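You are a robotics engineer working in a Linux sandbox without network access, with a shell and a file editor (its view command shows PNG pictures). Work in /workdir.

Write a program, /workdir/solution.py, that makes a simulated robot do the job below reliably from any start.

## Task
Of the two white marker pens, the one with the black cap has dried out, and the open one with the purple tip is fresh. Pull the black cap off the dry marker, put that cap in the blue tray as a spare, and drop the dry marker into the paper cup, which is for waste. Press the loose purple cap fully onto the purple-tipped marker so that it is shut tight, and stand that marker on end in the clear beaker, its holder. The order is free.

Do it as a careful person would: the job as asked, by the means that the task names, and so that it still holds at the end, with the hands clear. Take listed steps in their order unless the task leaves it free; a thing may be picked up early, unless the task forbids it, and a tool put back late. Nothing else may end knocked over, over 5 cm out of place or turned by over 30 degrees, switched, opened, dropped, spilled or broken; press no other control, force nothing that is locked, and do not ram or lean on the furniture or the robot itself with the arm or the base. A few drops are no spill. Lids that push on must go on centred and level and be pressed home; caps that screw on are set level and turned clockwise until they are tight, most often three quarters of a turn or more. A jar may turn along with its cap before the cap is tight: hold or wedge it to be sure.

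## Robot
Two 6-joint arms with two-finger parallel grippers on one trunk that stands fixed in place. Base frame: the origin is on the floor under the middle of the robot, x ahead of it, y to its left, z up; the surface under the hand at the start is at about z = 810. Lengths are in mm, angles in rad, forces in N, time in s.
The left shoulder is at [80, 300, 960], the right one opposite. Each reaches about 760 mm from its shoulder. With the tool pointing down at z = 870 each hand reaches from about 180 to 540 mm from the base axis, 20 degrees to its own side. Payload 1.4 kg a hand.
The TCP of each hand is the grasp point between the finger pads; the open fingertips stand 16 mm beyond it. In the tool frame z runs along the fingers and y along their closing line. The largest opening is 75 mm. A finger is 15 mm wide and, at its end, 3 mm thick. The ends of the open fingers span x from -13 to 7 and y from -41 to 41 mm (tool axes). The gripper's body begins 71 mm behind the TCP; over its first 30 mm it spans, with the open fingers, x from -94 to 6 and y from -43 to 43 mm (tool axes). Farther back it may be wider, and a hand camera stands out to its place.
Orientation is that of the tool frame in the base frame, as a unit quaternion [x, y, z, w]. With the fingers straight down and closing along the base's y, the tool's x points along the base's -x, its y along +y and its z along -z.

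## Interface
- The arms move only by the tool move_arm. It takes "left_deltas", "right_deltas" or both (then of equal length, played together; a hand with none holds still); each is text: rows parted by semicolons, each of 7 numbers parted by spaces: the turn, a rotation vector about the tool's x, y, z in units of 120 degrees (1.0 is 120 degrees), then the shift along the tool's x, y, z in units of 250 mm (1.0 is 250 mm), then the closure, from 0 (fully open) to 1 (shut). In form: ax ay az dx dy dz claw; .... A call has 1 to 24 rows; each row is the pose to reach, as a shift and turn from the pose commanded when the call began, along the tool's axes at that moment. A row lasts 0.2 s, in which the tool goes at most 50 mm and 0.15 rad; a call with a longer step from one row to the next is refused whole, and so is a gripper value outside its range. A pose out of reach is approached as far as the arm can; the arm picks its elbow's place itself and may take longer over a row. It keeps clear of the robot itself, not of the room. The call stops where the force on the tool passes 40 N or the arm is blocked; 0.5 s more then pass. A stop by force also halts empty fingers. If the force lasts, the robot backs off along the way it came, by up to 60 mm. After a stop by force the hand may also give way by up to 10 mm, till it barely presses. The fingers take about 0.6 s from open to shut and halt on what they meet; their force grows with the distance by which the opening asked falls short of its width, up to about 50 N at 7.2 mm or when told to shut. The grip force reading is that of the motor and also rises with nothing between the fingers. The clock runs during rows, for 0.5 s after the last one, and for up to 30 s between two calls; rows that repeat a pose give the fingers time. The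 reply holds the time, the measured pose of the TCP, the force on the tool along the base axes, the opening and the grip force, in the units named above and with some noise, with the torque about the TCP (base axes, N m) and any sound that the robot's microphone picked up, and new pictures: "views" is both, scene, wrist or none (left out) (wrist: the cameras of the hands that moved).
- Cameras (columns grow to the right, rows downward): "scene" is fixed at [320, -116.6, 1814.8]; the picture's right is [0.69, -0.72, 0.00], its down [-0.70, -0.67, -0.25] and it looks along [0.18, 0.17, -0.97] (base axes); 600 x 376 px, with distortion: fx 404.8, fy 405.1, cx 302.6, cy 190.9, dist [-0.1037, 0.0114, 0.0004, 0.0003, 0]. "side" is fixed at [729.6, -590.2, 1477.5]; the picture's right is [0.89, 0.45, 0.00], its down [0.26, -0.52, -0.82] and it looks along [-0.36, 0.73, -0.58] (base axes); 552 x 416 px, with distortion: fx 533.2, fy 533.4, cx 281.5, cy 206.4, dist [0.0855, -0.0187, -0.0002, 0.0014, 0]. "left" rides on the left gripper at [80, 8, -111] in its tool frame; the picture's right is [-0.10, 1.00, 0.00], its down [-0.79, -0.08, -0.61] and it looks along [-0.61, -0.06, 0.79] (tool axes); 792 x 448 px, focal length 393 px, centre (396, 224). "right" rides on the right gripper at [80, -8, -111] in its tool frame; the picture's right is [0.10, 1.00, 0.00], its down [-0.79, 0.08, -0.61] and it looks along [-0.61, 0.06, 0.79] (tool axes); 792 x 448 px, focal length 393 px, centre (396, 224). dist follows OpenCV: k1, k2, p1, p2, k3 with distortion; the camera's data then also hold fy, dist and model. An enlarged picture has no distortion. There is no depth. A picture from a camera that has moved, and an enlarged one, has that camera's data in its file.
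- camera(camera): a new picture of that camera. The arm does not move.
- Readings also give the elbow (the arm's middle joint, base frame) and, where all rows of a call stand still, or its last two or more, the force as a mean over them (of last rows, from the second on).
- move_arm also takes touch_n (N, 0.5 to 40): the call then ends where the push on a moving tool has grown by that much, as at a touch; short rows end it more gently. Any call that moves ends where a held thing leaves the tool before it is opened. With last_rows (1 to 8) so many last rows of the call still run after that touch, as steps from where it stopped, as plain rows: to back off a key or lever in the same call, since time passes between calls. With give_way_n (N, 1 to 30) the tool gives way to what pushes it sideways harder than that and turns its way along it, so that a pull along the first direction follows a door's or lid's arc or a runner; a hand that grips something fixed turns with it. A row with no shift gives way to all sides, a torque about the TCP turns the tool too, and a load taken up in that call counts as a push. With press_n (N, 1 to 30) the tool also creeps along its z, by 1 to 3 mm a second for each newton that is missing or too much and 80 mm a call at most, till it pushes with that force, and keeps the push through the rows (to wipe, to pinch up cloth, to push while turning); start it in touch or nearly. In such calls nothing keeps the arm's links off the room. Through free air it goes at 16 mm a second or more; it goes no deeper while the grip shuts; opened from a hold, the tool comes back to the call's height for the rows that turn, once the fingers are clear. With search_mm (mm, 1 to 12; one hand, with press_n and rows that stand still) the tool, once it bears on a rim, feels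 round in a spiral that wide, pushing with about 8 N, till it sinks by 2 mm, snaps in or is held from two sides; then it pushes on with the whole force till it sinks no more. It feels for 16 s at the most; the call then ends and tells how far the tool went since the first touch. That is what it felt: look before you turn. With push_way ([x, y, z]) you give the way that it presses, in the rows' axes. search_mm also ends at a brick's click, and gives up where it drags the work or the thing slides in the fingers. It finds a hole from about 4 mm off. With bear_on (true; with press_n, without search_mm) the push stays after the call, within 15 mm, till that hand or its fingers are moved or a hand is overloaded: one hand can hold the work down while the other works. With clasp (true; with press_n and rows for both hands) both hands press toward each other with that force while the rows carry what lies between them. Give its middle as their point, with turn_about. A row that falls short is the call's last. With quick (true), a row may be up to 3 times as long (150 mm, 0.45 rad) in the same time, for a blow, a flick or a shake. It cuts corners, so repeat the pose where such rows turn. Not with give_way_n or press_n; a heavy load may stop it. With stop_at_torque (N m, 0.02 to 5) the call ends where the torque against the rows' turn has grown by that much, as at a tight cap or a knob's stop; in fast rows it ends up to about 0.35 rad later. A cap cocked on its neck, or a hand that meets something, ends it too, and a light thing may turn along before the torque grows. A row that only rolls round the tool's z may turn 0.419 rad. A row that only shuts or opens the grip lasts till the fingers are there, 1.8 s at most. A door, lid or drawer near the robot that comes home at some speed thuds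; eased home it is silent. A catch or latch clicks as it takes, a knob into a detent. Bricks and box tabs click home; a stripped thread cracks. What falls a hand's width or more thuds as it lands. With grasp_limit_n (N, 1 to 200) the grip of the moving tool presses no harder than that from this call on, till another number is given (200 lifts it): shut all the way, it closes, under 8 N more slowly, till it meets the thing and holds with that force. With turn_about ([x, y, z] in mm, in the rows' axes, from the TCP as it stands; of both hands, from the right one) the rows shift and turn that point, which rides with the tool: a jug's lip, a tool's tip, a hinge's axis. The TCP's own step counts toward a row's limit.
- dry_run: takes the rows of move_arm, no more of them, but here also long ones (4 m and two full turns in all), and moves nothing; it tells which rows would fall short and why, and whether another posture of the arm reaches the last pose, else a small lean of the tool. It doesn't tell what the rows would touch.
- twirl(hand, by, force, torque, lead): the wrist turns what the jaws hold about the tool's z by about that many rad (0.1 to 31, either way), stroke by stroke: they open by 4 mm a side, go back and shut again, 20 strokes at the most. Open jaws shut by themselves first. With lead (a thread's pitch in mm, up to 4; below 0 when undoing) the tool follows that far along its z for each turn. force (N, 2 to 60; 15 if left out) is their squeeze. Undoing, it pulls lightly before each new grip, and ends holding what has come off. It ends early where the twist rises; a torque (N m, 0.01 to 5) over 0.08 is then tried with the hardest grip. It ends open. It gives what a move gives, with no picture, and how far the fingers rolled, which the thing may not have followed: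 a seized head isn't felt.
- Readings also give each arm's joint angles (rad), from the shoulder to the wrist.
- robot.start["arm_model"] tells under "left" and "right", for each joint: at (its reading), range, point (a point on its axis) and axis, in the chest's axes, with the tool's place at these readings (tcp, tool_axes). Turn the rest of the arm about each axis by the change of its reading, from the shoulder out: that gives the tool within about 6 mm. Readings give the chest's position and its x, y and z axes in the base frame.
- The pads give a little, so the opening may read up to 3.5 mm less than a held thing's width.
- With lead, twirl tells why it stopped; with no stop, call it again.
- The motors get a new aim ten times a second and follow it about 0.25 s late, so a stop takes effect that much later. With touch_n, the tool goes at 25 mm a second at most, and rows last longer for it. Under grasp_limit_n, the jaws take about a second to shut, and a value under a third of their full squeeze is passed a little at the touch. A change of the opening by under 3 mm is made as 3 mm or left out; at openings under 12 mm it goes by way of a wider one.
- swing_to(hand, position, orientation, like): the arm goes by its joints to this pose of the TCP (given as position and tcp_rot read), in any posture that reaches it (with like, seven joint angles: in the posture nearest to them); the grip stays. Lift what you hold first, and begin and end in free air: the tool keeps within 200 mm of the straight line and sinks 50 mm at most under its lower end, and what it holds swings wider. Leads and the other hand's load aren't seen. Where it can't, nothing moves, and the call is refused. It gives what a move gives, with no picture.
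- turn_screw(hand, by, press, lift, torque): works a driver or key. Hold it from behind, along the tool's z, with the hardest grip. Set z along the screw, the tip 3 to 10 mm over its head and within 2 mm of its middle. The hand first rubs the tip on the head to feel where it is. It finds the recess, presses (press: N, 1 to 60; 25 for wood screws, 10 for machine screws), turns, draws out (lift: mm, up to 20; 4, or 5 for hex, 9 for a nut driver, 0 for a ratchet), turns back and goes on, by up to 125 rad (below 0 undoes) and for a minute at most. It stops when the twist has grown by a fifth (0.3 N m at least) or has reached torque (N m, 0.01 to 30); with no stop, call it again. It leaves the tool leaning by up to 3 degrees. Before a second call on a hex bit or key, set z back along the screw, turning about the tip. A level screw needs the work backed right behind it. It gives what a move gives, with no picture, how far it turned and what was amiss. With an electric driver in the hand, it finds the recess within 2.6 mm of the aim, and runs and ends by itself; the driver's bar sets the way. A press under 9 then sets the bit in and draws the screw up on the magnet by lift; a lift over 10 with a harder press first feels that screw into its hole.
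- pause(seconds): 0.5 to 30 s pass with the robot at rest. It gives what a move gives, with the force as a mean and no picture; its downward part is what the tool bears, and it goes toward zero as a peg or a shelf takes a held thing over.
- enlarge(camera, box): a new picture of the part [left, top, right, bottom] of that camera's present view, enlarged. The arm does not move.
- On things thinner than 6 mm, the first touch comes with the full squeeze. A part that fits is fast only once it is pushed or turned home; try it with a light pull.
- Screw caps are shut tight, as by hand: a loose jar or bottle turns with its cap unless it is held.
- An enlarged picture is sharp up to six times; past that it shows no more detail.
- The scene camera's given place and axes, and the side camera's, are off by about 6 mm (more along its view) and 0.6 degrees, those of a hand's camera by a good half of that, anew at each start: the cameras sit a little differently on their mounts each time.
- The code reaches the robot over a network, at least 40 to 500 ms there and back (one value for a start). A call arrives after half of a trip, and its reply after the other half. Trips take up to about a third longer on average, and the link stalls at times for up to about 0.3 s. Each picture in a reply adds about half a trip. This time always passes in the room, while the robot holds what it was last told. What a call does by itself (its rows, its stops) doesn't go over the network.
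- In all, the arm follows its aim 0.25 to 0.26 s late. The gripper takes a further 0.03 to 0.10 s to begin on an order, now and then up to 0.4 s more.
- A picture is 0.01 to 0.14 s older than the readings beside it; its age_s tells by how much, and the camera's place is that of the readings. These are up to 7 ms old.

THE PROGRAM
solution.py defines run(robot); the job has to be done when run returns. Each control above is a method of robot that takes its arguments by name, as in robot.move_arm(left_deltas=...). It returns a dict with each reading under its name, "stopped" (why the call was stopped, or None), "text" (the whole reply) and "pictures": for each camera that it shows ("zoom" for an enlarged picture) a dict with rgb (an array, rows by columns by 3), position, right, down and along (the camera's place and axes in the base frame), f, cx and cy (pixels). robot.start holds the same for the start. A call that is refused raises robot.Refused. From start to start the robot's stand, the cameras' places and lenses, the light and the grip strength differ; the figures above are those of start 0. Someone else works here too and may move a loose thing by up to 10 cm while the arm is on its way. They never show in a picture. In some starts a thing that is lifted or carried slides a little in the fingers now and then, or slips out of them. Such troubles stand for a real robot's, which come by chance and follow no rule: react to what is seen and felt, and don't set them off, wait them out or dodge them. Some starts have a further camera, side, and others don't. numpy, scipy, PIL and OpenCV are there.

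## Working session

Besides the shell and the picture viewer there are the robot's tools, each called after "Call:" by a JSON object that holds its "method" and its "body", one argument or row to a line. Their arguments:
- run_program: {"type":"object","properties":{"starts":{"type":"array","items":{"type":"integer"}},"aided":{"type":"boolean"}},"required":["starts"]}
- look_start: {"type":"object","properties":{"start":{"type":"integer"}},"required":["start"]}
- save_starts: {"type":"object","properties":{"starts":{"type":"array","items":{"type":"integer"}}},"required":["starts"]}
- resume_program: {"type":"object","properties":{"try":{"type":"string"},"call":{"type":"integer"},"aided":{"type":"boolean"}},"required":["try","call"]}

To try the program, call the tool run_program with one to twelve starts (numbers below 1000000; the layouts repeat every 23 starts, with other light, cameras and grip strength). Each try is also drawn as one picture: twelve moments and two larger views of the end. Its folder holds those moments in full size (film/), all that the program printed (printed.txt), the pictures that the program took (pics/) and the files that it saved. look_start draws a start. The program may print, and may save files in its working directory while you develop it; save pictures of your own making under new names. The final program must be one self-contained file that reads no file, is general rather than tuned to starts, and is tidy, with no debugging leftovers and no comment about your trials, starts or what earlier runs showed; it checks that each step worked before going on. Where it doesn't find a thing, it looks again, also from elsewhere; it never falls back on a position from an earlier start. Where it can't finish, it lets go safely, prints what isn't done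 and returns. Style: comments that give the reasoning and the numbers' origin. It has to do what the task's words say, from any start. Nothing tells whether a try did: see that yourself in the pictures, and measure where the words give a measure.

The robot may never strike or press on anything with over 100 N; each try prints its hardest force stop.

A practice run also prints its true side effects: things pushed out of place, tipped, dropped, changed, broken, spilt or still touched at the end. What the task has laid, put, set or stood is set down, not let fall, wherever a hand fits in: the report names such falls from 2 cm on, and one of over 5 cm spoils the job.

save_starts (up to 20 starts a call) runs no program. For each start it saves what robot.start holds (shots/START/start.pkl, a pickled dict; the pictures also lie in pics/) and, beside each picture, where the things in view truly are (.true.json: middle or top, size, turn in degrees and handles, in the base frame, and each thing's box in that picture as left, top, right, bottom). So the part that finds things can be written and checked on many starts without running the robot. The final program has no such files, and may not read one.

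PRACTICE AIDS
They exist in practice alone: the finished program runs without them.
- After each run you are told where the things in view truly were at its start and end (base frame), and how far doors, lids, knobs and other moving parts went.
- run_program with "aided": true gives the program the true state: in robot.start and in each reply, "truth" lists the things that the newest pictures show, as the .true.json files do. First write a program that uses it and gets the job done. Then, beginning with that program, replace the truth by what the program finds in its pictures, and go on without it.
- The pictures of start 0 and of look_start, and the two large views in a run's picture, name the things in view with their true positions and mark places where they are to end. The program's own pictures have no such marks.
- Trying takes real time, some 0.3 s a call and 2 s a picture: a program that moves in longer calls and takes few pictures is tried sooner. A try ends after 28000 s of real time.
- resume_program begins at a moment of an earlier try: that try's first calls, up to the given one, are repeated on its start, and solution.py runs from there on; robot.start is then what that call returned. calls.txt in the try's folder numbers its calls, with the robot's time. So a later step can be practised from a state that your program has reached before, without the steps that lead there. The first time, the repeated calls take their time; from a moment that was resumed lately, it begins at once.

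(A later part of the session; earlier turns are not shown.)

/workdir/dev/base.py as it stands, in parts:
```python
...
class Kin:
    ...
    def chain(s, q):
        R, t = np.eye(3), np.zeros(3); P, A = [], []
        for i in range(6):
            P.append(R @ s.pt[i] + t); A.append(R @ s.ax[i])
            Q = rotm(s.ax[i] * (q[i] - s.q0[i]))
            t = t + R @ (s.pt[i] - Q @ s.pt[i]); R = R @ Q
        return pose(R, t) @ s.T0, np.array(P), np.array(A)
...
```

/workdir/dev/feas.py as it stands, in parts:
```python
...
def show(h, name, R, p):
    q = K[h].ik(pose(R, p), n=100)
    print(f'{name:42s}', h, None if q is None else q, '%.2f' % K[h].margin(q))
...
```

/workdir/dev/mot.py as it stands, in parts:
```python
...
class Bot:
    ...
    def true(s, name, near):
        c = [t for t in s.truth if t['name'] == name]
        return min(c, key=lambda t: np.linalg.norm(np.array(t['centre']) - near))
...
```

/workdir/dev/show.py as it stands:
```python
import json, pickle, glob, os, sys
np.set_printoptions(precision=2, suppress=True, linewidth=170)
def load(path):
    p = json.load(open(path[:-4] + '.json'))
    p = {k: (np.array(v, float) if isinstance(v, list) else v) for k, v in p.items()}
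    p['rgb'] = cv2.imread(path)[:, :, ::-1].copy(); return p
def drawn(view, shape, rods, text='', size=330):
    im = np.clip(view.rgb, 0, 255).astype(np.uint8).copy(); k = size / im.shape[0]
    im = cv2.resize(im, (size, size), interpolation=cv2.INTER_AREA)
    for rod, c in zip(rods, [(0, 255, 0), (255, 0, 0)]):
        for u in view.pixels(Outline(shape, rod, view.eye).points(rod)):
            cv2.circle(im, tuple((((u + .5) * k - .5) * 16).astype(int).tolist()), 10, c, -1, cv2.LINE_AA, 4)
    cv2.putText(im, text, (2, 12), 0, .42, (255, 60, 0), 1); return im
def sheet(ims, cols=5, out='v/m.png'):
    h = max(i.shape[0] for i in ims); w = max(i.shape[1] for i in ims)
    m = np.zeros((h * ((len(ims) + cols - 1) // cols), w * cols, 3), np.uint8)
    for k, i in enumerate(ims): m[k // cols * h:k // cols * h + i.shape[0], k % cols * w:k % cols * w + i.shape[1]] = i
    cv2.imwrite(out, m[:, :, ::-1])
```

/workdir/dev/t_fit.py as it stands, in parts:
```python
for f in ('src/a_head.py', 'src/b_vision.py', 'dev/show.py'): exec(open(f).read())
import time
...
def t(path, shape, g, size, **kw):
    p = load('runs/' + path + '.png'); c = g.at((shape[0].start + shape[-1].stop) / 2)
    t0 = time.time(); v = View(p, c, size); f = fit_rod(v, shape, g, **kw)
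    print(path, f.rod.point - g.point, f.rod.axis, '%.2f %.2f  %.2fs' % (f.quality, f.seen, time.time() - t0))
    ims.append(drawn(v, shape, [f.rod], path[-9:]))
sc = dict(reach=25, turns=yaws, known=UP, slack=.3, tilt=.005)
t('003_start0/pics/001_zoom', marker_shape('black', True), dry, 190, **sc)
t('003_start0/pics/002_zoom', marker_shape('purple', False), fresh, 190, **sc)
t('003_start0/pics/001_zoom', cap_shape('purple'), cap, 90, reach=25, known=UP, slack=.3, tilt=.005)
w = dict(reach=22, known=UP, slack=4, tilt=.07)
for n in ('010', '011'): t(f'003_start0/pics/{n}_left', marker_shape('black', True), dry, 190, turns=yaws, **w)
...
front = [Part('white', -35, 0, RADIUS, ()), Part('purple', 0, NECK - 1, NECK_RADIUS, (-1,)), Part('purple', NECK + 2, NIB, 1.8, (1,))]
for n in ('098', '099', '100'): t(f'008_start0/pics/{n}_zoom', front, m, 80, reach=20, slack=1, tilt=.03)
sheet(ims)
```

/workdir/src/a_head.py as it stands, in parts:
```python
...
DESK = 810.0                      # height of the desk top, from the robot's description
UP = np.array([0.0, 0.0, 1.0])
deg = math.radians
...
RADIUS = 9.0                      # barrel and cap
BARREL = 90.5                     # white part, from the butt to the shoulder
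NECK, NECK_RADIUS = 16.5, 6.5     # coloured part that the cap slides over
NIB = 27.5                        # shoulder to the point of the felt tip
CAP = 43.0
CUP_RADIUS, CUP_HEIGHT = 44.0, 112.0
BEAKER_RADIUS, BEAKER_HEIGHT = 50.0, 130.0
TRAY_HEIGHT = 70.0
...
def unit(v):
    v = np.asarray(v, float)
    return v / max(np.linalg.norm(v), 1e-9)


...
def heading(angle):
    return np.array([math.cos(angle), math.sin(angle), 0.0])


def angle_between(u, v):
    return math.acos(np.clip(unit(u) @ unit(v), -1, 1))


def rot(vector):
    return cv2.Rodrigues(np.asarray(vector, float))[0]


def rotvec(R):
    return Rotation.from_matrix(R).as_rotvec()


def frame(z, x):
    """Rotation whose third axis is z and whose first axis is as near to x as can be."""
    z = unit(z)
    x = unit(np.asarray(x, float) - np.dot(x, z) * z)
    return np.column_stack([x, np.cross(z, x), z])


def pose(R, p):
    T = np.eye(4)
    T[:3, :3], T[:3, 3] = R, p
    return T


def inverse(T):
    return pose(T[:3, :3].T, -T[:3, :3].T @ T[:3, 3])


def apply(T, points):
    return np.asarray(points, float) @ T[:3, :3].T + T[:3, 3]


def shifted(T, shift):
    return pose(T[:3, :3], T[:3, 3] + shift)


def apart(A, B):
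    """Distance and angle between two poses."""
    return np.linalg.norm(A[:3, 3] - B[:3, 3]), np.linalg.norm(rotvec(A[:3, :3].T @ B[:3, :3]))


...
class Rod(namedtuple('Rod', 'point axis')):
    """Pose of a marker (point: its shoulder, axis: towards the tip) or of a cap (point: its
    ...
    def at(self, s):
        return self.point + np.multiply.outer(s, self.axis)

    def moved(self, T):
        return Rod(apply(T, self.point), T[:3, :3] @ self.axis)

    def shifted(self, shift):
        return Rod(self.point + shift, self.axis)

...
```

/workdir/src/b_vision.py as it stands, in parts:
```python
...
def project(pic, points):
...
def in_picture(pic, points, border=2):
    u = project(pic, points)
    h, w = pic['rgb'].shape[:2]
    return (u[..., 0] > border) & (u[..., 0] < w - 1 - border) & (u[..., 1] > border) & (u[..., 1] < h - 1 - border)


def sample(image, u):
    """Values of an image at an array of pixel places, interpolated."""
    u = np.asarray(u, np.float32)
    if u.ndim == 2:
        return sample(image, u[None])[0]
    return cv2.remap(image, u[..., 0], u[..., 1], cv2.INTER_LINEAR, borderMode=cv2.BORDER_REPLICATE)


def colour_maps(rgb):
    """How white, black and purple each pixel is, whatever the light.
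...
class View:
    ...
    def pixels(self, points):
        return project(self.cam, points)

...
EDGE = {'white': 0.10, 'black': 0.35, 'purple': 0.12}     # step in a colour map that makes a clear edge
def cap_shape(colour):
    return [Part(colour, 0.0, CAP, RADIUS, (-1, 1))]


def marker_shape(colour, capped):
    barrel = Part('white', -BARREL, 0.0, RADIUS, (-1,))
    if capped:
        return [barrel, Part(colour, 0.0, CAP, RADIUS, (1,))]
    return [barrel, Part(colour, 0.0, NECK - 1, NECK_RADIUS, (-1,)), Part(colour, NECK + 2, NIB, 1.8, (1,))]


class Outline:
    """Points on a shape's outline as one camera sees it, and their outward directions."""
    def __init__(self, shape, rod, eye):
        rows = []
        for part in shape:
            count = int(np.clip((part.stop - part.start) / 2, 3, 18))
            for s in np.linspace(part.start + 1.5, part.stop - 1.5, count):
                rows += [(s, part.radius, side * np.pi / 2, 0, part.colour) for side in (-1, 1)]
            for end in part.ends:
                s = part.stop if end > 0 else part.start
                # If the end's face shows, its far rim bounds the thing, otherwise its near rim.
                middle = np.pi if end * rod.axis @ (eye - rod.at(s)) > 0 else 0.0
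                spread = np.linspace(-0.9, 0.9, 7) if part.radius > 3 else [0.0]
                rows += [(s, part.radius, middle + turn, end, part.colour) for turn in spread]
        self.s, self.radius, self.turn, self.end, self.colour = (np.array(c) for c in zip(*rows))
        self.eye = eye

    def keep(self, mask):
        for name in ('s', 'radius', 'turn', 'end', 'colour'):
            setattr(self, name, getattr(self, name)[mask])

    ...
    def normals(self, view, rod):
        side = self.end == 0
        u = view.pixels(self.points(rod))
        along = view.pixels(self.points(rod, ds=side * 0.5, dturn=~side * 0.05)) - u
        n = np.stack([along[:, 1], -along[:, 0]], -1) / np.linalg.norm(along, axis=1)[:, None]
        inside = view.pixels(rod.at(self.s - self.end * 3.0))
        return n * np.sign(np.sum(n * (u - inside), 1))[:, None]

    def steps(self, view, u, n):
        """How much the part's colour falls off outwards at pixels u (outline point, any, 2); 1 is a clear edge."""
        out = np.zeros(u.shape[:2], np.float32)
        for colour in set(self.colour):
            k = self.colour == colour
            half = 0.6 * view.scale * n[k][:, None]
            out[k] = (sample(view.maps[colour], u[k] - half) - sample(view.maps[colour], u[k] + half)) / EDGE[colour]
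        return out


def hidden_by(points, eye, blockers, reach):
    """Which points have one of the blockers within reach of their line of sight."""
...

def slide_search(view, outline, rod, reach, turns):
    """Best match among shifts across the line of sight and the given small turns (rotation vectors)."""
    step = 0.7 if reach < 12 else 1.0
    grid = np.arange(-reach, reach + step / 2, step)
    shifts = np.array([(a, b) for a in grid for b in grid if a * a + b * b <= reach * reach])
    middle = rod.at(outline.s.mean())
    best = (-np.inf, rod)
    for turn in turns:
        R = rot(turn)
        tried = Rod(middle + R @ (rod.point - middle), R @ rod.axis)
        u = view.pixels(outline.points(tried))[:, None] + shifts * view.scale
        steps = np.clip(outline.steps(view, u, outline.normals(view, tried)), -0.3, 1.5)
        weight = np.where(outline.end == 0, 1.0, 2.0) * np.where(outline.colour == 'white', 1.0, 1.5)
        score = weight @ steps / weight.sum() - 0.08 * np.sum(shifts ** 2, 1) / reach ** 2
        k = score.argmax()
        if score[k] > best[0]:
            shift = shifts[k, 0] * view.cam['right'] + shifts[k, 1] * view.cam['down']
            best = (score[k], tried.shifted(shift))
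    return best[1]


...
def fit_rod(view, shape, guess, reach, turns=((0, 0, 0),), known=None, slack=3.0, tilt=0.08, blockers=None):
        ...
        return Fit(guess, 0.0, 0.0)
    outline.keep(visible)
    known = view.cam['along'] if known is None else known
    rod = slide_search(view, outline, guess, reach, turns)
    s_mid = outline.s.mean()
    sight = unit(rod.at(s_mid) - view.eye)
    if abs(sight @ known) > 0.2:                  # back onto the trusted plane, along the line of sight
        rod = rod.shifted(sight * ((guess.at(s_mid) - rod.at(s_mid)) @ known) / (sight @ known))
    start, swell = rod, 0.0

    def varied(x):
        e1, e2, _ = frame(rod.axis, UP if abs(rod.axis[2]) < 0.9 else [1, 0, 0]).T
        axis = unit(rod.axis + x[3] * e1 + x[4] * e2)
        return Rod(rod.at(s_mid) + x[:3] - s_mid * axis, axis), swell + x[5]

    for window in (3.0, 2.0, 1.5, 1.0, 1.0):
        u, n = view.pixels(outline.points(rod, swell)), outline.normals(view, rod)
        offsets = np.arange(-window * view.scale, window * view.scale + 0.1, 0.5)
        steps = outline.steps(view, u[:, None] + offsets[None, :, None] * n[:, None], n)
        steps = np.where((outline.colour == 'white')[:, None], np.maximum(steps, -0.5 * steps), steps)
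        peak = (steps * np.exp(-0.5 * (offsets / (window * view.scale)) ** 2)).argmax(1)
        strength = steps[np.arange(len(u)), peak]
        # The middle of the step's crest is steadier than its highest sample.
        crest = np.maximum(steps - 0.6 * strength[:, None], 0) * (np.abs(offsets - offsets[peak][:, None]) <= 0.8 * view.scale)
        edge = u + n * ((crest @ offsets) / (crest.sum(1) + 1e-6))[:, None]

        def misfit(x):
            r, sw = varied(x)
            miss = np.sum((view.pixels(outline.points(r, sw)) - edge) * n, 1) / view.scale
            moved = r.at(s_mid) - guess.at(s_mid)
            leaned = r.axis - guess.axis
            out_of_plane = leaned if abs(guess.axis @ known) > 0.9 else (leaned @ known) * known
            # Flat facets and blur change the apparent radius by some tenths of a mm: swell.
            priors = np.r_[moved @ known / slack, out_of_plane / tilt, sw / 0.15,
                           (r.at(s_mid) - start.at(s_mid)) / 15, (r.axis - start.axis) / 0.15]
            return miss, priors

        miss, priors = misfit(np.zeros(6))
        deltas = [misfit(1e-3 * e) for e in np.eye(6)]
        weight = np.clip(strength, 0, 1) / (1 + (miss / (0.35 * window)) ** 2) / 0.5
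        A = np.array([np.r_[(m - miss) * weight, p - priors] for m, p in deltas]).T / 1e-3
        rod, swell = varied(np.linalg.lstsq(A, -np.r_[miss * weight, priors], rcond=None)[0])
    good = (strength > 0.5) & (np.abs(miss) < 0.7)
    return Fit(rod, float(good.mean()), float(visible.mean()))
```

View /workdir/v/m.png

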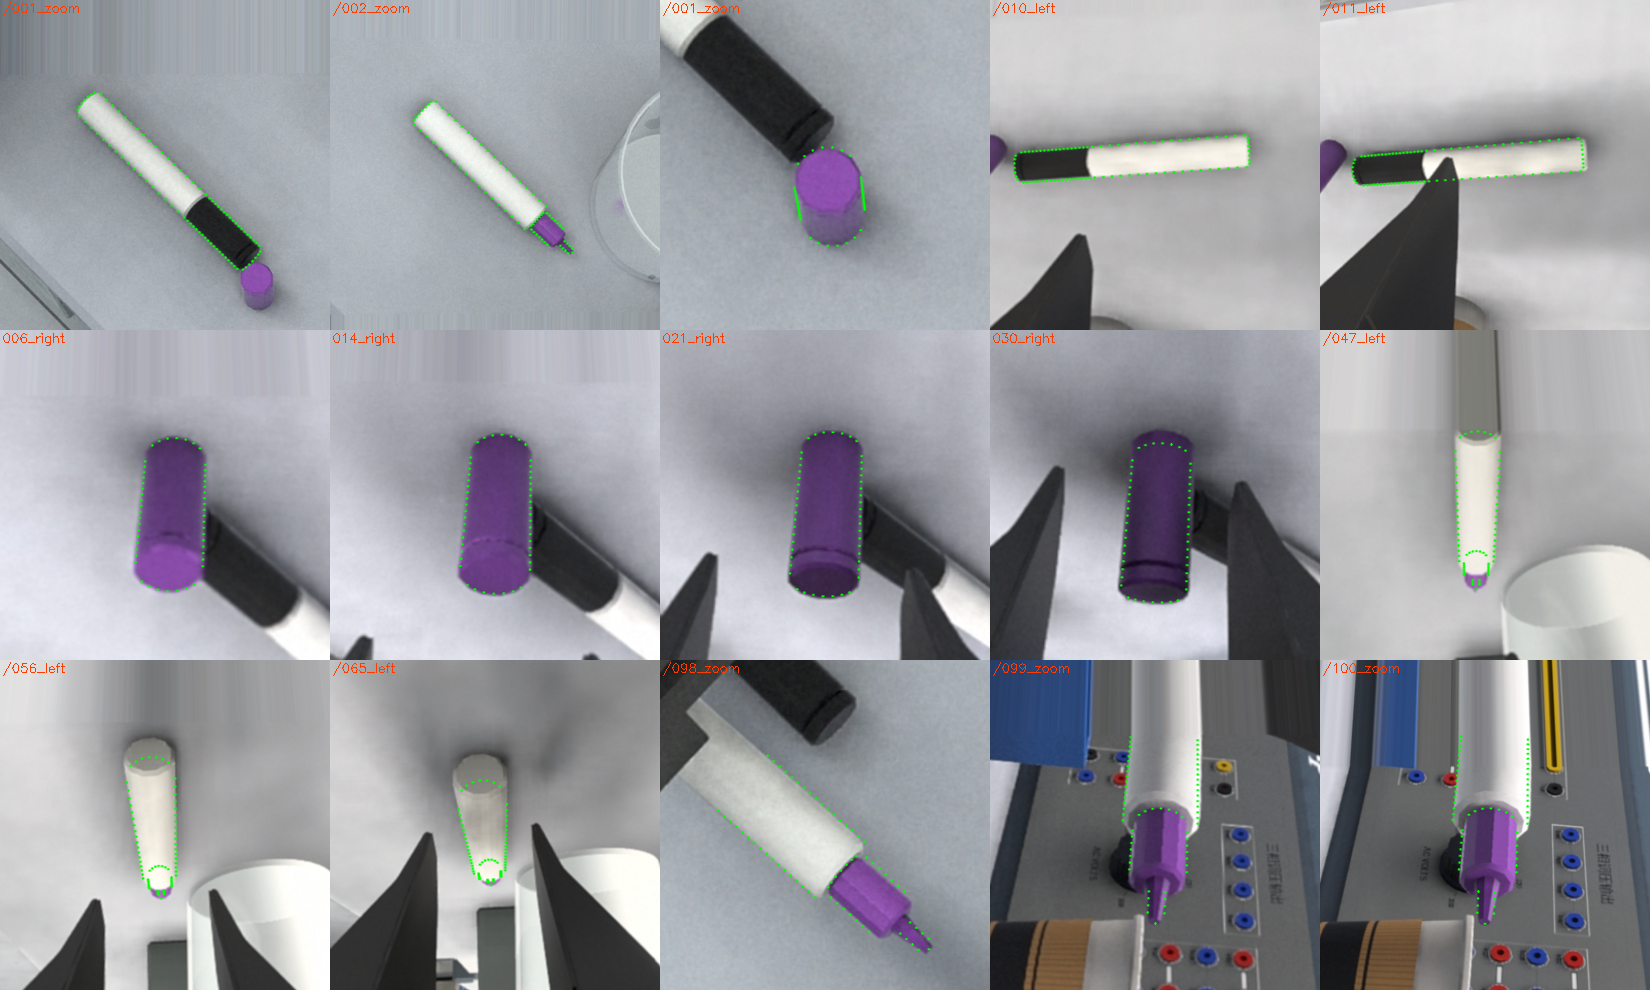

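```bash
cd /workdir; python3 - <<'EOF'
s=open('src/b_vision.py').read()
a=s.index("def slide_search"); b=s.index("    start, swell = rod, 0.0")
s=s[:a]+'''# How far a guess may be off: reach is the farthest shift, height and tilt are the usual errors
# along and out of the plane across normal (the line of sight if None), yaw is the largest turn in it.
Doubt = namedtuple('Doubt', 'reach normal height tilt yaw')
Fit = namedtuple('Fit', 'rod quality')


def coarse_match(view, outline, guess, doubt):
    """Try all shifts, depths and turns within the doubt; the outline that meets most edges wins."""
    step = 0.7 if doubt.reach < 12 else 1.0
    grid = np.arange(-doubt.reach, doubt.reach + step / 2, step)
    shifts = np.array([(a, b) for a in grid for b in grid if a * a + b * b <= doubt.reach ** 2])
    across = shifts @ np.array([view.cam['right'], view.cam['down']])
    middle = guess.at(outline.s.mean())
    sight = unit(middle - view.eye)
    distance = np.linalg.norm(middle - view.eye)
    near = doubt.height > 2                       # only then does the apparent size tell the depth
    depths = distance * np.array([-0.08, -0.04, 0, 0.04, 0.08]) if near else [0.0]
    lying = abs(guess.axis @ doubt.normal) < 0.9
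    spin = doubt.normal if lying else sight
    yaws = np.linspace(-doubt.yaw, doubt.yaw, 2 * int(doubt.yaw / 0.055 + 0.5) + 1)
    tilts = (-doubt.tilt, 0, doubt.tilt) if near and lying else (0,)
    weight = np.where(outline.end == 0, 1.0, 2.0) * np.where(outline.colour == 'white', 1.0, 1.5)
    best, best_score = guess, -np.inf
    for depth, yaw, tilt in itertools.product(depths, yaws, tilts):
        R = rot(spin * yaw + np.cross(guess.axis, doubt.normal) * tilt)
        tried = Rod(middle + sight * depth + R @ (guess.point - middle), R @ guess.axis)
        u = view.pixels(outline.points(tried))[:, None] + shifts * view.scale
        steps = outline.steps(view, u, outline.normals(view, tried))
        moves = across * (1 + depth / distance) + sight * depth
        score = weight @ np.minimum(steps, 1.5) / weight.sum() - 0.08 * np.sum(shifts ** 2, 1) / doubt.reach ** 2
        if near:
            score -= 0.015 * (moves @ doubt.normal / doubt.height) ** 2
        k = score.argmax()
        if score[k] > best_score:
            best, best_score = tried.shifted(moves[k] - sight * depth), score[k]
    if not near:                                  # back onto the known plane, along the line of sight
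        sight = unit(best.at(outline.s.mean()) - view.eye)
        best = best.shifted(sight * ((middle - best.at(outline.s.mean())) @ doubt.normal) / (sight @ doubt.normal))
    return best


def fit_rod(view, shape, guess, doubt, blockers=None):
    """Fit a shape's outline to the edges in a view.

    Parts of the outline that the blockers (points on the robot) hide are left out; quality is the
    share of the rest that lies on clear edges.
    """
    outline = Outline(shape, guess, view.eye)
    points = outline.points(guess)
    visible = in_picture(view.pic, points)
    if blockers is not None:
        visible &= ~hidden_by(points, view.eye, blockers, 6.0)
    if visible.sum() < 8:
        return Fit(guess, 0.0)
    outline.keep(visible)
    s_mid = outline.s.mean()
    if doubt.normal is None:
        sight = guess.at(s_mid) - view.eye
        doubt = doubt._replace(normal=unit(sight - (sight @ guess.axis) * guess.axis))
    known = doubt.normal
    rod = coarse_match(view, outline, guess, doubt)
'''+s[b:]
s=s.replace("""        steps = np.where((outline.colour == 'white')[:, None], np.maximum(steps, -0.5 * steps), steps)
""","")
s=s.replace("""half)) / EDGE[colour]
        return out""","""half)) / EDGE[colour]
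            if colour == 'white':                 # a barrel's shaded side may be darker than the desk
                out[k] = np.maximum(out[k], np.minimum(-0.5 * out[k], 0.6))
        return np.maximum(out, -0.3)""")
s=s.replace("moved @ known / slack, out_of_plane / tilt","moved @ known / doubt.height, out_of_plane / doubt.tilt")
s=s.replace("return Fit(rod, float(good.mean()), float(visible.mean()))","return Fit(rod, float(good.mean()))")
s=s.replace("""                middle = np.pi if end * rod.axis @ (eye - rod.at(s)) > 0 else 0.0
""","""                shows = end * rod.axis @ (eye - rod.at(s)) > 0
                if shows and part.radius == NECK_RADIUS:      # the neck's foot is then behind the barrel
                    continue
                middle = np.pi if shows else 0.0
""")
open('src/b_vision.py','w').write(s)
s=open('dev/t_fit.py').read()
s=s.replace("sc = dict(reach=25, turns=yaws, known=UP, slack=.3, tilt=.005)","sc = dict(doubt=Doubt(25,UP,.3,.005,.14))").replace("reach=25, known=UP, slack=.3, tilt=.005","doubt=Doubt(25,UP,.3,.005,0)").replace("w = dict(reach=22, known=UP, slack=4, tilt=.07)","w = dict(doubt=Doubt(22,UP,6,.06,.11))").replace("turns=yaws, ","").replace("reach=20, slack=1, tilt=.03","doubt=Doubt(20,None,1,.03,.11)").replace("'%.2f %.2f  %.2fs' % (f.quality, f.seen,","'%.2f  %.2fs' % (f.quality,")
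open('dev/t_fit.py','w').write(s)
EOF
python3 dev/t_fit.py
cat > src/d_world.py <<'EOF'
# ---------------------------------------------------------------- what must not be touched

class Vessel(namedtuple('Vessel', 'centre radius top')):
    """An upright round container; centre is the middle of its rim."""

    def distance(self, points, hollow=False):
        aside = np.linalg.norm(points[:, :2] - self.centre[:2], axis=1) - self.radius
        aside = np.maximum(aside, -aside - 3 if hollow else 0)
        return np.hypot(np.maximum(aside, 0), np.maximum(points[:, 2] - self.top, 0))


class Tray(namedtuple('Tray', 'centre axes half top')):
    """An open box; axes are the directions of its sides (rows), half their half lengths."""

    def beyond(self, points):
        return np.abs((points - self.centre) @ self.axes.T) - self.half

    def distance(self, points, hollow=False):
        beyond = self.beyond(points)
        aside = np.linalg.norm(np.maximum(beyond, 0), axis=1)
        if hollow:
            aside = np.maximum(aside, -beyond.max(1) - 6)
        return np.hypot(aside, np.maximum(points[:, 2] - self.top, 0))


class Item(namedtuple('Item', 'rod colour barrel capped')):
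    """A marker (barrel is true), with or without its cap, or a loose cap."""

    @property
    def span(self):
        return (-BARREL if self.barrel else 0.0), (CAP if self.capped else NIB)

    @property
    def shape(self):
        return marker_shape(self.colour, self.capped) if self.barrel else cap_shape(self.colour)

    @property
    def middle(self):
        return self.rod.at(sum(self.span) / 2)

    @property
    def standing(self):
        return abs(self.rod.axis[2]) > 0.7

    def beads(self):
        """Centres of balls of the barrel's radius that fill the thing."""
        start, stop = self.span[0] + RADIUS, self.span[1] - RADIUS
        return self.rod.at(np.linspace(start, stop, int((stop - start) / 9) + 2))

    def distance(self, points, hollow=False):
        s = np.clip((points - self.rod.point) @ self.rod.axis, self.span[0] + 6, self.span[1] - 6)
        return np.linalg.norm(points - self.rod.at(s), axis=1) - RADIUS

    def placed(self, rod):
        return self._replace(rod=rod)


EOF
cat > src/e_arm.py <<'EOF'
# ---------------------------------------------------------------- the arms

class Chain:
    """Closed-form kinematics of one arm, with the link sizes of its arm_model.

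    Joints: base yaw, shoulder, elbow and wrist pitch in one upright plane, wrist yaw, roll.
    """

    def __init__(self, model, chest):
        base, shoulder, _, elbow, pitch, yaw, roll = np.array(model['point']) + chest
        axes = np.array(model['tool_axes'])
        tool = frame(axes[2], axes[0])
        centre = roll + tool[:, 2] * ((yaw - roll) @ tool[:, 2])      # where yaw and roll axes cross
        self.foot = np.array([base[0], base[1], shoulder[2]])
        self.offset = np.linalg.norm(shoulder - self.foot)
        self.upper, self.fore = np.linalg.norm(elbow - shoulder), np.linalg.norm(pitch - elbow)
        self.kink = angle_between(elbow - shoulder, pitch - elbow) - model['at'][3]
        self.link = np.linalg.norm(centre - pitch)
        self.tool = tool.T @ (np.array(model['tcp']) + chest - centre)
        limits = np.array(model['range'])[[0, 1, 3, 4, 5, 6]]
        limits[0] = -1.7, 1.7
        limits[2, 0] = 0.1 - self.kink            # stay on the bent side of the stretched elbow
        limits[4] -= np.pi / 2
        self.low, self.high = limits.T

    def joints(self, T):
        """Joint angles for a pose, None if it is out of reach; the ranges are not checked."""
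        x, z = T[:3, 0], T[:3, 2]
        w = T[:3, 3] - T[:3, :3] @ self.tool - self.foot
        base = math.atan2(w[1], w[0])
        c, s = math.cos(base), math.sin(base)
        pitch = math.atan2(z[0] * c + z[1] * s, z[2]) % (2 * math.pi)
        yaw = math.asin(max(-1.0, min(1.0, z[1] * c - z[0] * s)))
        r = math.hypot(w[0], w[1]) - self.offset - self.link * math.sin(pitch)
        h = w[2] - self.link * math.cos(pitch)
        cosine = (r * r + h * h - self.upper ** 2 - self.fore ** 2) / (2 * self.upper * self.fore)
        if abs(cosine) >= 1:
            return None
        bend = math.acos(cosine)
        shoulder = math.atan2(r, h) - math.atan2(self.fore * math.sin(bend), self.upper + self.fore * cosine)
        n = np.array([math.cos(pitch) * c, math.cos(pitch) * s, -math.sin(pitch)])
        roll = math.atan2(-T[:3, 1] @ n, x @ n)
        return np.array([base, shoulder, bend - self.kink, pitch - shoulder - bend + self.kink, yaw, roll])

    def margin(self, T):
        """How far the joint that is nearest to an end of its range is from it."""
        q = self.joints(T)
        return -1.0 if q is None else min((q - self.low).min(), (self.high - q).min())

    def links(self, q):
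        """The tool's pose, and a point on each joint's axis with that axis."""
        out, side = heading(q[0]), heading(q[0] + math.pi / 2)

        def tilted(angle):
            return math.sin(angle) * out + math.cos(angle) * UP

        pitch = q[1] + q[2] + q[3]
        shoulder = self.foot + self.offset * out
        elbow = shoulder + self.upper * tilted(q[1])
        wrist = elbow + self.fore * tilted(q[1] + q[2] + self.kink)
        centre = wrist + self.link * tilted(pitch)
        n = tilted(pitch + math.pi / 2)
        z = math.cos(q[4]) * tilted(pitch) + math.sin(q[4]) * side
        m = math.cos(q[4]) * side - math.sin(q[4]) * tilted(pitch)
        c, s = math.cos(q[5]), math.sin(q[5])
        R = np.column_stack([c * n + s * m, c * m - s * n, z])
        return (pose(R, centre + R @ self.tool), np.array([self.foot, shoulder, elbow, wrist, centre, centre]),
                np.array([UP, side, side, side, -n, z]))

    def jacobian(self, q, point):
        _, origins, axes = self.links(q)
        return np.vstack([np.cross(axes, point - origins).T, axes.T])


def finger_points(gap):
    """Points on both fingers (tool frame): wedges that widen from the tip, as pictures of the hand show."""
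    points = []
    for z, left, thick in ((16, -6, 3), (8, -14, 4), (0, -22, 5), (-10, -31, 7), (-20, -41, 10),
                           (-30, -50, 15), (-40, -66, 21), (-50, -99, 28), (-62, -99, 28)):
        for x in np.linspace(left, 7, int((7 - left) / 12) + 2):
            for y in (gap / 2 + thick, gap / 2 + 1)[:1 + (thick > 6)]:
                points += [(x, y, z), (x, -y, z)]
    return np.array(points)


def housing_balls(camera_y):
    """Balls (x, y, z, radius; tool frame) that cover the gripper's body, the wrist and the camera."""
    balls = [(x, y, -78, 13) for x in np.linspace(-85, -3, 6) for y in np.linspace(-33, 33, 5)]
    balls += [(-82, 0, -96, 20), (-44, 0, -105, 33), (-44, 0, -135, 33), (-44, 0, -172, 45)]
    balls += [(x, camera_y, -121, 8) for x in range(-10, 75, 12)] + [(88, camera_y, -119, 18)]
    return np.array(balls, float)


class Arm:
    """One arm: its readings, the pose last commanded, what it holds, and its basic moves."""

    OPEN = 75.0
    # Joint stiffness in N mm/rad, from how the force reading grows with the lag behind the command.
    STIFFNESS = np.array([80.0, 80.0, 80.0, 40.0, 40.0, 40.0]) * 1000

    def __init__(self, name, start):
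        self.name = name
        self.side = 1.0 if name == 'left' else -1.0
        self.chain = Chain(start['arm_model'][name], np.array(start['chest position']))
        self.housing = housing_balls(8 * self.side)
        self.read(start)
        self.command = self.pose.copy()
        self.opening = self.OPEN                  # asked for; 0 is a full squeeze
        self.held = None                          # an Item in the tool frame
        self.fingers = {}

    def read(self, reply):
        if self.name + '_position' in reply:
            self.pose = pose(Rotation.from_quat(reply[self.name + '_tcp_rot']).as_matrix(), reply[self.name + '_position'])
            self.gap = reply[self.name + '_finger_gap']
            self.force = np.array(reply.get(self.name + '_mean force', reply[self.name + '_contact_force']))

    def rows(self, poses):
        back = inverse(self.command)
        lines = []
        for T in poses:
            step = back @ T
            row = np.r_[rotvec(step[:3, :3]) / deg(120), step[:3, 3] / 250, 1 - self.opening / self.OPEN]
            lines.append(' '.join(f'{v:.6f}' for v in row))
        return ';'.join(lines)

    def finger_points(self, gap=None):
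        gap = round(self.gap if gap is None else gap)
        if gap not in self.fingers:
            self.fingers[gap] = finger_points(gap)
        return self.fingers[gap]

    def balls(self, T, gap=None):
        """Centres and radii of balls that cover the fingers (these come first), hand and forearm."""
        fingers = self.finger_points(gap)
        centres = apply(T, np.vstack([fingers, self.housing[:, :3]]))
        radii = np.r_[np.zeros(len(fingers)), self.housing[:, 3]]
        q = self.chain.joints(T)
        if q is not None:
            elbow, wrist = self.chain.links(q)[1][2:4]
            centres = np.vstack([centres, np.linspace(wrist, elbow, 6)])
            radii = np.r_[radii, np.full(6, 45.0)]
        return centres, radii

    def carried(self, T=None):
        """The held thing in the base frame."""
        return self.held.placed(self.held.rod.moved(self.pose if T is None else T))

    def loaded(self, T, point, force):
        """The command under which the soft joints, held at T, push with force at point."""
        q = self.chain.joints(T)
        torque = self.chain.jacobian(q, point)[:3].T @ force
        return self.chain.links(q + torque / self.STIFFNESS)[0]


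EOF
cat > dev/t_kin.py <<'EOF'
for f in ('src/a_head.py', 'src/b_vision.py', 'src/d_world.py', 'src/e_arm.py', 'dev/show.py'): exec(open(f).read())
st = pickle.load(open('shots/0/start.pkl', 'rb'))
log = pickle.load(open('runs/007_start0/log.pkl', 'rb'))
for h in ('left', 'right'):
    a = Arm(h, st); c = a.chain
    print(h, c.foot, c.offset, c.upper, c.fore, c.kink, c.link, c.tool, c.low, c.high, len(a.balls(a.pose)[0]))
    for l in (log[25], log[62], log[-1]):
        q = c.joints(l['T'][h]); print('  ', q, l['q'][h], np.abs(c.links(q)[0] - l['T'][h]).max())
    q = c.joints(log[-1]['T'][h]); T = c.links(q)[0]; J = c.jacobian(q, T[:3, 3])
    print(max(np.abs(np.r_[(T2 := c.links(q + 1e-5 * e)[0])[:3, 3] - T[:3, 3], rotvec(T2[:3, :3] @ T[:3, :3].T)] / 1e-5 - J @ e).max() for e in np.eye(6)))
EOF
python3 dev/t_kin.py
```

```text
003_start0/pics/001_zoom [-5.22 -7.41 -0.01] [-0. -1.  0.] 0.99  0.14s
003_start0/pics/002_zoom [-6.16 -7.55  0.  ] [-0. -1.  0.] 0.88  0.08s
003_start0/pics/001_zoom [-5.54 -7.17 -0.01] [ 0. -0.  1.] 0.90  0.02s
003_start0/pics/010_left [ -6.56 -13.15   1.75] [-0.05 -1.    0.06] 1.00  0.38s
003_start0/pics/011_left [ -0.28 -17.43  -4.6 ] [ 0.02 -1.   -0.06] 0.87  0.38s
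007_start0/pics/006_right [ 5.9   9.62 -5.13] [0.02 0.01 1.  ] 0.98  0.08s
007_start0/pics/014_right [3.12 4.83 0.74] [-0.   -0.01  1.  ] 0.94  0.07s
007_start0/pics/021_right [2.65 4.55 1.55] [0.02 0.01 1.  ] 0.98  0.07s
007_start0/pics/030_right [ 8.68 10.91 -2.98] [ 0.01 -0.    1.  ] 0.92  0.07s
007_start0/pics/047_left [ -6.49 -16.02   5.33] [-0.05 -1.    0.  ] 0.62  0.22s
007_start0/pics/056_left [ -7.52 -19.77   3.03] [-0.06 -1.   -0.02] 0.67  0.28s
007_start0/pics/065_left [-6.51 -4.26  6.75] [-0.06 -1.    0.02] 0.62  0.29s
008_start0/pics/098_zoom [-5.22 -7.7  -0.73] [ 0.03 -1.    0.01] 0.94  0.03s
008_start0/pics/099_zoom [-0.29  2.6   1.09] [ 0.01 -1.    0.01] 0.77  0.03s
008_start0/pics/100_zoom [-0.32  2.66  1.04] [ 0.01 -1.    0.  ] 0.69  0.03s
left [ 60.  299.9 959.9] 20.0 263.991931694891 252.30832328720348 -0.2400836556919148 74.00775479238153 [ 44.03  -0.02 166.28] [-1.7  -1.54  0.34 -1.54 -1.54 -2.06] [1.7  2.06 3.05 1.54 1.54 2.06] 249
   [ 0.    0.36  1.48  1.32 -0.01  0.01] [-0.    0.36  1.48  1.32  1.57 -0.  ] 2.2737367544323206e-13
   [-0.57  1.02  0.95  0.76 -0.55  0.89] [ 0.57  1.02  0.95  0.77  1.03 -0.89] 5.684341886080802e-14
   [-0.32  0.4   1.57  0.93 -0.63  1.18] [ 0.32  0.4   1.57  0.93  0.94 -1.17] 3.410605131648481e-13
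0.0018527424384622293
right [  60.  -300.1  959.9] 20.0 264.03738371677593 252.28654343821034 -0.2398411135368168 73.96389869874821 [ 43.98  -0.09 166.38] [-1.7  -1.54  0.34 -1.54 -1.54 -2.06] [1.7  2.06 3.05 1.54 1.54 2.06] 249
   [ 0.75  0.81  1.27  0.53 -0.    0.  ] [0.75 0.81 1.27 0.54 1.57 0.  ] 1.1368683772161603e-13
   [ 0.08 -0.34  2.17  0.53 -0.05  0.06] [ 0.08 -0.34  2.17  0.53  1.62  0.06] 1.1368683772161603e-13
   [ 0.29  0.68  2.42 -1.52  0.76  1.57] [ 0.29  0.68  2.42 -1.52  0.81  1.57] 1.1368683772161603e-13
0.0019157302043097957
```

```bash
cd /workdir; cat > src/c_survey.py <<'EOF'
# ---------------------------------------------------------------- finding things from above

class Plan:
    """A picture redrawn as a map of one level plane; rows run along x, columns along y."""

    # All of the desk that the arms can reach.
    LOW, HIGH = (230.0, -620.0), (800.0, 700.0)

    def __init__(self, pic, height, cell=2.0, low=LOW, high=HIGH):
        self.low, self.cell, self.height = np.array(low), cell, height
        x, y = np.meshgrid(np.arange(low[0], high[0], cell), np.arange(low[1], high[1], cell), indexing='ij')
        self.places = np.stack([x, y, np.full_like(x, height)], -1)
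        self.rgb = sample(pic['rgb'].astype(np.float32), project(pic, self.places))
        self.seen = in_picture(pic, self.places)
        self.maps = colour_maps(self.rgb)

    def mean_over(self, image, axis, along, across):
        """At each place, the image's mean over a rectangle given in mm along and across an axis."""
        steps = np.arange(-96, 96.1, self.cell)
        x, y = np.meshgrid(steps, steps, indexing='ij')
        a, b = x * axis[0] + y * axis[1], y * axis[0] - x * axis[1]
        kernel = (np.clip(np.minimum(a - along[0], along[1] - a) / self.cell + 0.5, 0, 1)
                  * np.clip(np.minimum(b - across[0], across[1] - b) / self.cell + 0.5, 0, 1))
        return cv2.filter2D(image, -1, (kernel / kernel.sum()).astype(np.float32))

    def peaks(self, score, least, spacing, count):
        """Indices of the highest scores, at least spacing apart."""
        score = np.where(self.seen, score, -np.inf)
        found = []
        while len(found) < count and score.max() > least:
            k = np.unravel_index(score.argmax(), score.shape)
            found.append(k)
            score[np.linalg.norm(self.places - self.places[k], axis=-1) < spacing] = -np.inf
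        return found


def marker_candidates(pic):
    """Likely shoulders of lying markers by colour: a bar brighter than both flanks with a coloured end."""
    plan = Plan(pic, DESK + RADIUS)
    white, purple = plan.maps['white'], plan.maps['purple']
    angles = np.arange(0, 2 * np.pi, deg(7.5))
    scores = {'purple': [], 'black': []}
    for angle in angles:
        axis = heading(angle)
        bar = np.inf
        for half in ((-86, -46), (-44, -4)):
            flanks = [plan.mean_over(white, axis, half, side) for side in ((-19, -12), (12, 19))]
            bar = np.minimum(bar, plan.mean_over(white, axis, half, (-5, 5)) - np.maximum(*flanks))
        neck = ((2, 15), (-4, 4))
        beside = np.minimum(*[plan.mean_over(white, axis, (2, 15), side) for side in ((-21, -14), (14, 21))])
        tint = plan.mean_over(purple, axis, *neck)
        dark = beside - plan.mean_over(white, axis, *neck) - 3 * tint
        for colour, end in (('purple', tint / 0.25), ('black', dark / 0.9)):
            scores[colour].append(np.sqrt(np.clip(bar / 0.2, 0, 1.5) * np.clip(end, 0, 1.2)))
    found = {}
    for colour, stack in scores.items():
        stack = np.array(stack)
        found[colour] = [Rod(plan.places[k], heading(angles[stack[:, k[0], k[1]].argmax()]))
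                         for k in plan.peaks(stack.max(0), 0.3, 30, 3)]
    return found


def spot_candidates(pic, colour):
    """Middles of small purple or black patches that could be a loose cap, the likeliest first."""
    plan = Plan(pic, DESK + 15)
    if colour == 'purple':
        strength = plan.maps['purple'] / 0.3
    else:
        # Darker than the surroundings by what is left when dark things up to 36 mm wide are closed over.
        bright = np.log(plan.rgb.max(-1) + 30)
        strength = (cv2.morphologyEx(bright, cv2.MORPH_CLOSE, disc(9)) - bright) / 0.9 - 4 * plan.maps['purple']
    labels, count = ndimage.label((strength > 0.55) & plan.seen)
    spots = []
    for k, box in enumerate(ndimage.find_objects(labels), 1):
        mask = labels[box] == k
        places = plan.places[box][mask]
        area = mask.sum() * plan.cell ** 2
        # A cap covers from 250 mm2 (end on) to 800 mm2 (side on), more when it touches a marker's tip.
        if 150 < area < 1500 and np.ptp(places, axis=0).max() < 85:
            spots.append((strength[box][mask].mean() * min(area, 400), places.mean(0)))
    return [place for _, place in sorted(spots, key=lambda spot: -spot[0])]


def disc(radius):
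    return cv2.getStructuringElement(cv2.MORPH_ELLIPSE, (2 * radius + 1, 2 * radius + 1))


def ring_score(plan, radius):
    """At each place, the share of a circle round it on which there is an edge that runs along it."""
    smooth = cv2.GaussianBlur(plan.maps['white'], (0, 0), 0.7)
    gx, gy = (cv2.Scharr(smooth, -1, *order) / 32 / plan.cell for order in ((0, 1), (1, 0)))
    weight = 1 / (gx * gx + gy * gy + 0.006 ** 2)          # faint edges count as much as strong ones
    steps = np.arange(-64, 64.1, plan.cell)
    x, y = np.meshgrid(steps, steps, indexing='ij')
    r = np.hypot(x, y) + 1e-6
    band = np.exp(-0.5 * ((r - radius) / 2.2) ** 2)
    band /= band.sum()
    # Doubled angles make the two flanks of a thin line agree and cancel out texture.
    return (cv2.filter2D((gx * gx - gy * gy) * weight, -1, (band * (x * x - y * y) / r ** 2).astype(np.float32))
            + cv2.filter2D(2 * gx * gy * weight, -1, (band * 2 * x * y / r ** 2).astype(np.float32)))


def vessel_candidates(pic, radius, height):
    plan = Plan(pic, DESK + height)
    return [plan.places[k] for k in plan.peaks(ring_score(plan, radius - 1), 0.2, 30, 5)]


def find_tray(pic):
    """The largest strongly blue patch, as a rectangle at the height of its rim."""
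    plan = Plan(pic, DESK + TRAY_HEIGHT, 3.0)
    r, g, b = np.moveaxis(plan.rgb, -1, 0)
    blue = ((b - r > 0.45 * b) & (b - g > 0.22 * b) & (b > 35) & plan.seen).astype(np.uint8)
    labels, count = ndimage.label(cv2.morphologyEx(blue, cv2.MORPH_OPEN, disc(3)))
    sizes = np.bincount(labels.ravel(), minlength=2)[1:] * plan.cell ** 2
    if sizes.max() < 12000:
        return None
    places = plan.places[labels == sizes.argmax() + 1][:, :2].astype(np.float32)
    centre, size, turn = cv2.minAreaRect(places)
    axes = np.array([heading(deg(turn)), heading(deg(turn + 90))])
    return Tray(np.array([*centre, plan.height]), axes, np.array(size) / 2, plan.height)


EOF
cat > dev/t_survey.py <<'EOF'
for f in ('src/a_head.py', 'src/b_vision.py', 'src/c_survey.py', 'src/d_world.py', 'dev/show.py'): exec(open(f).read())
import time
for s in range(40):
    st = pickle.load(open(f'shots/{s}/start.pkl', 'rb')); p = st['pictures']['scene']
    th = json.load(open(f'shots/{s}/pics/000_scene.true.json'))['things']
    T = lambda n: [np.array(t['centre']) for t in th if t['name'] == n]
    mk = sorted(T('marker'), key=lambda c: c[1]); t0 = time.time()
    c = marker_candidates(p); out = []
    def rank(pts, true):
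        d = [np.linalg.norm((q - true)[:2]) for q in pts]
        k = int(np.argmin(d)) if d else -1
        return '%d/%d %4.0f' % (k, len(d), d[k] if d else 999)
    out.append(rank([r.point for r in c['purple']], mk[0] + [0, -31.5, 0])); out.append(rank([r.point for r in c['black']], mk[1] + [0, -31.5, 0]))
    caps = sorted(T('marker cap'), key=lambda c: c[1])
    out.append(rank(spot_candidates(p, 'purple'), caps[0])); out.append(rank(spot_candidates(p, 'black'), caps[1]))
    out.append(rank(vessel_candidates(p, CUP_RADIUS, CUP_HEIGHT), T('paper cup')[0])); out.append(rank(vessel_candidates(p, BEAKER_RADIUS, BEAKER_HEIGHT), T('beaker')[0]))
    t = find_tray(p)
    print(s, ' | '.join(out), (t.centre - T('parts tray')[0])[:2].round(), (2 * t.half).round(), '%.1fs' % (time.time() - t0))
EOF
python3 dev/t_survey.py
```

```text
0 0/1   11 | 0/3    7 | 0/2    3 | 0/14    9 | 0/5    8 | 0/5   11 [ -5. -20.] [285. 174.] 4.1s
1 0/2   14 | 0/3   16 | 0/1   16 | 1/19   14 | 0/5   13 | 0/5   11 [-10. -58.] [174. 177.] 4.1s
2 0/1    0 | 0/3    2 | 0/2    7 | 1/21    1 | 0/5    2 | 0/5    4 [ -0. -14.] [286. 178.] 4.0s
3 0/1   14 | 0/3   13 | 0/2   15 | 1/7   10 | 0/5   14 | 1/5   17 [ 4. -6.] [264. 192.] 4.0s
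4 0/1   18 | 0/3   16 | 0/1   18 | 1/14   13 | 0/5   11 | 0/5   15 [ -8. -13.] [258. 195.] 4.0s
5 0/3    4 | 0/3    2 | 0/2    5 | 2/13    3 | 0/5    4 | 1/5    3 [ 4. -2.] [177. 267.] 4.1s
6 0/2    9 | 0/3   13 | 0/2   17 | 0/13   12 | 0/5   13 | 0/5    7 [20.  0.] [288. 147.] 4.1s
7 0/1    4 | 0/3    3 | 0/1    8 | 1/13    4 | 0/5    7 | 0/5    4 [-9.  4.] [261. 192.] 4.0s
8 0/2    3 | 0/3    5 | 0/2    5 | 1/19    6 | 0/5    4 | 0/5    7 [-2. -2.] [267. 183.] 4.0s
9 0/2    2 | 0/3    2 | 0/2    2 | 1/16    4 | 0/5    3 | 0/5    6 [ -7. -11.] [267. 183.] 4.0s
10 0/1   12 | 0/3   12 | 0/1   12 | 1/21   11 | 0/5    9 | 0/5    8 [-10. -12.] [183. 255.] 3.9s
11 0/1   16 | 0/3   14 | 0/2   15 | 1/16   12 | 0/5   13 | 0/5   12 [ -3. -14.] [255. 180.] 4.0s
12 0/1   20 | 0/3   16 | 0/1   16 | 0/17   14 | 0/5   15 | 0/5   18 [-8. 30.] [168. 198.] 3.9s
13 0/3    3 | 0/3    5 | 0/1    8 | 4/22    3 | 0/5    4 | 0/5    4 [-6. -7.] [276. 192.] 3.9sTraceback (most recent call last):
  File "/workdir/dev/t_survey.py", line 18, in <module>
    print(s, ' | '.join(out), (t.centre - T('parts tray')[0])[:2].round(), (2 * t.half).round(), '%.1fs' % (time.time() - t0))
                               ^^^^^^^^
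AttributeError: 'NoneType' object has no attribute 'centre'
```

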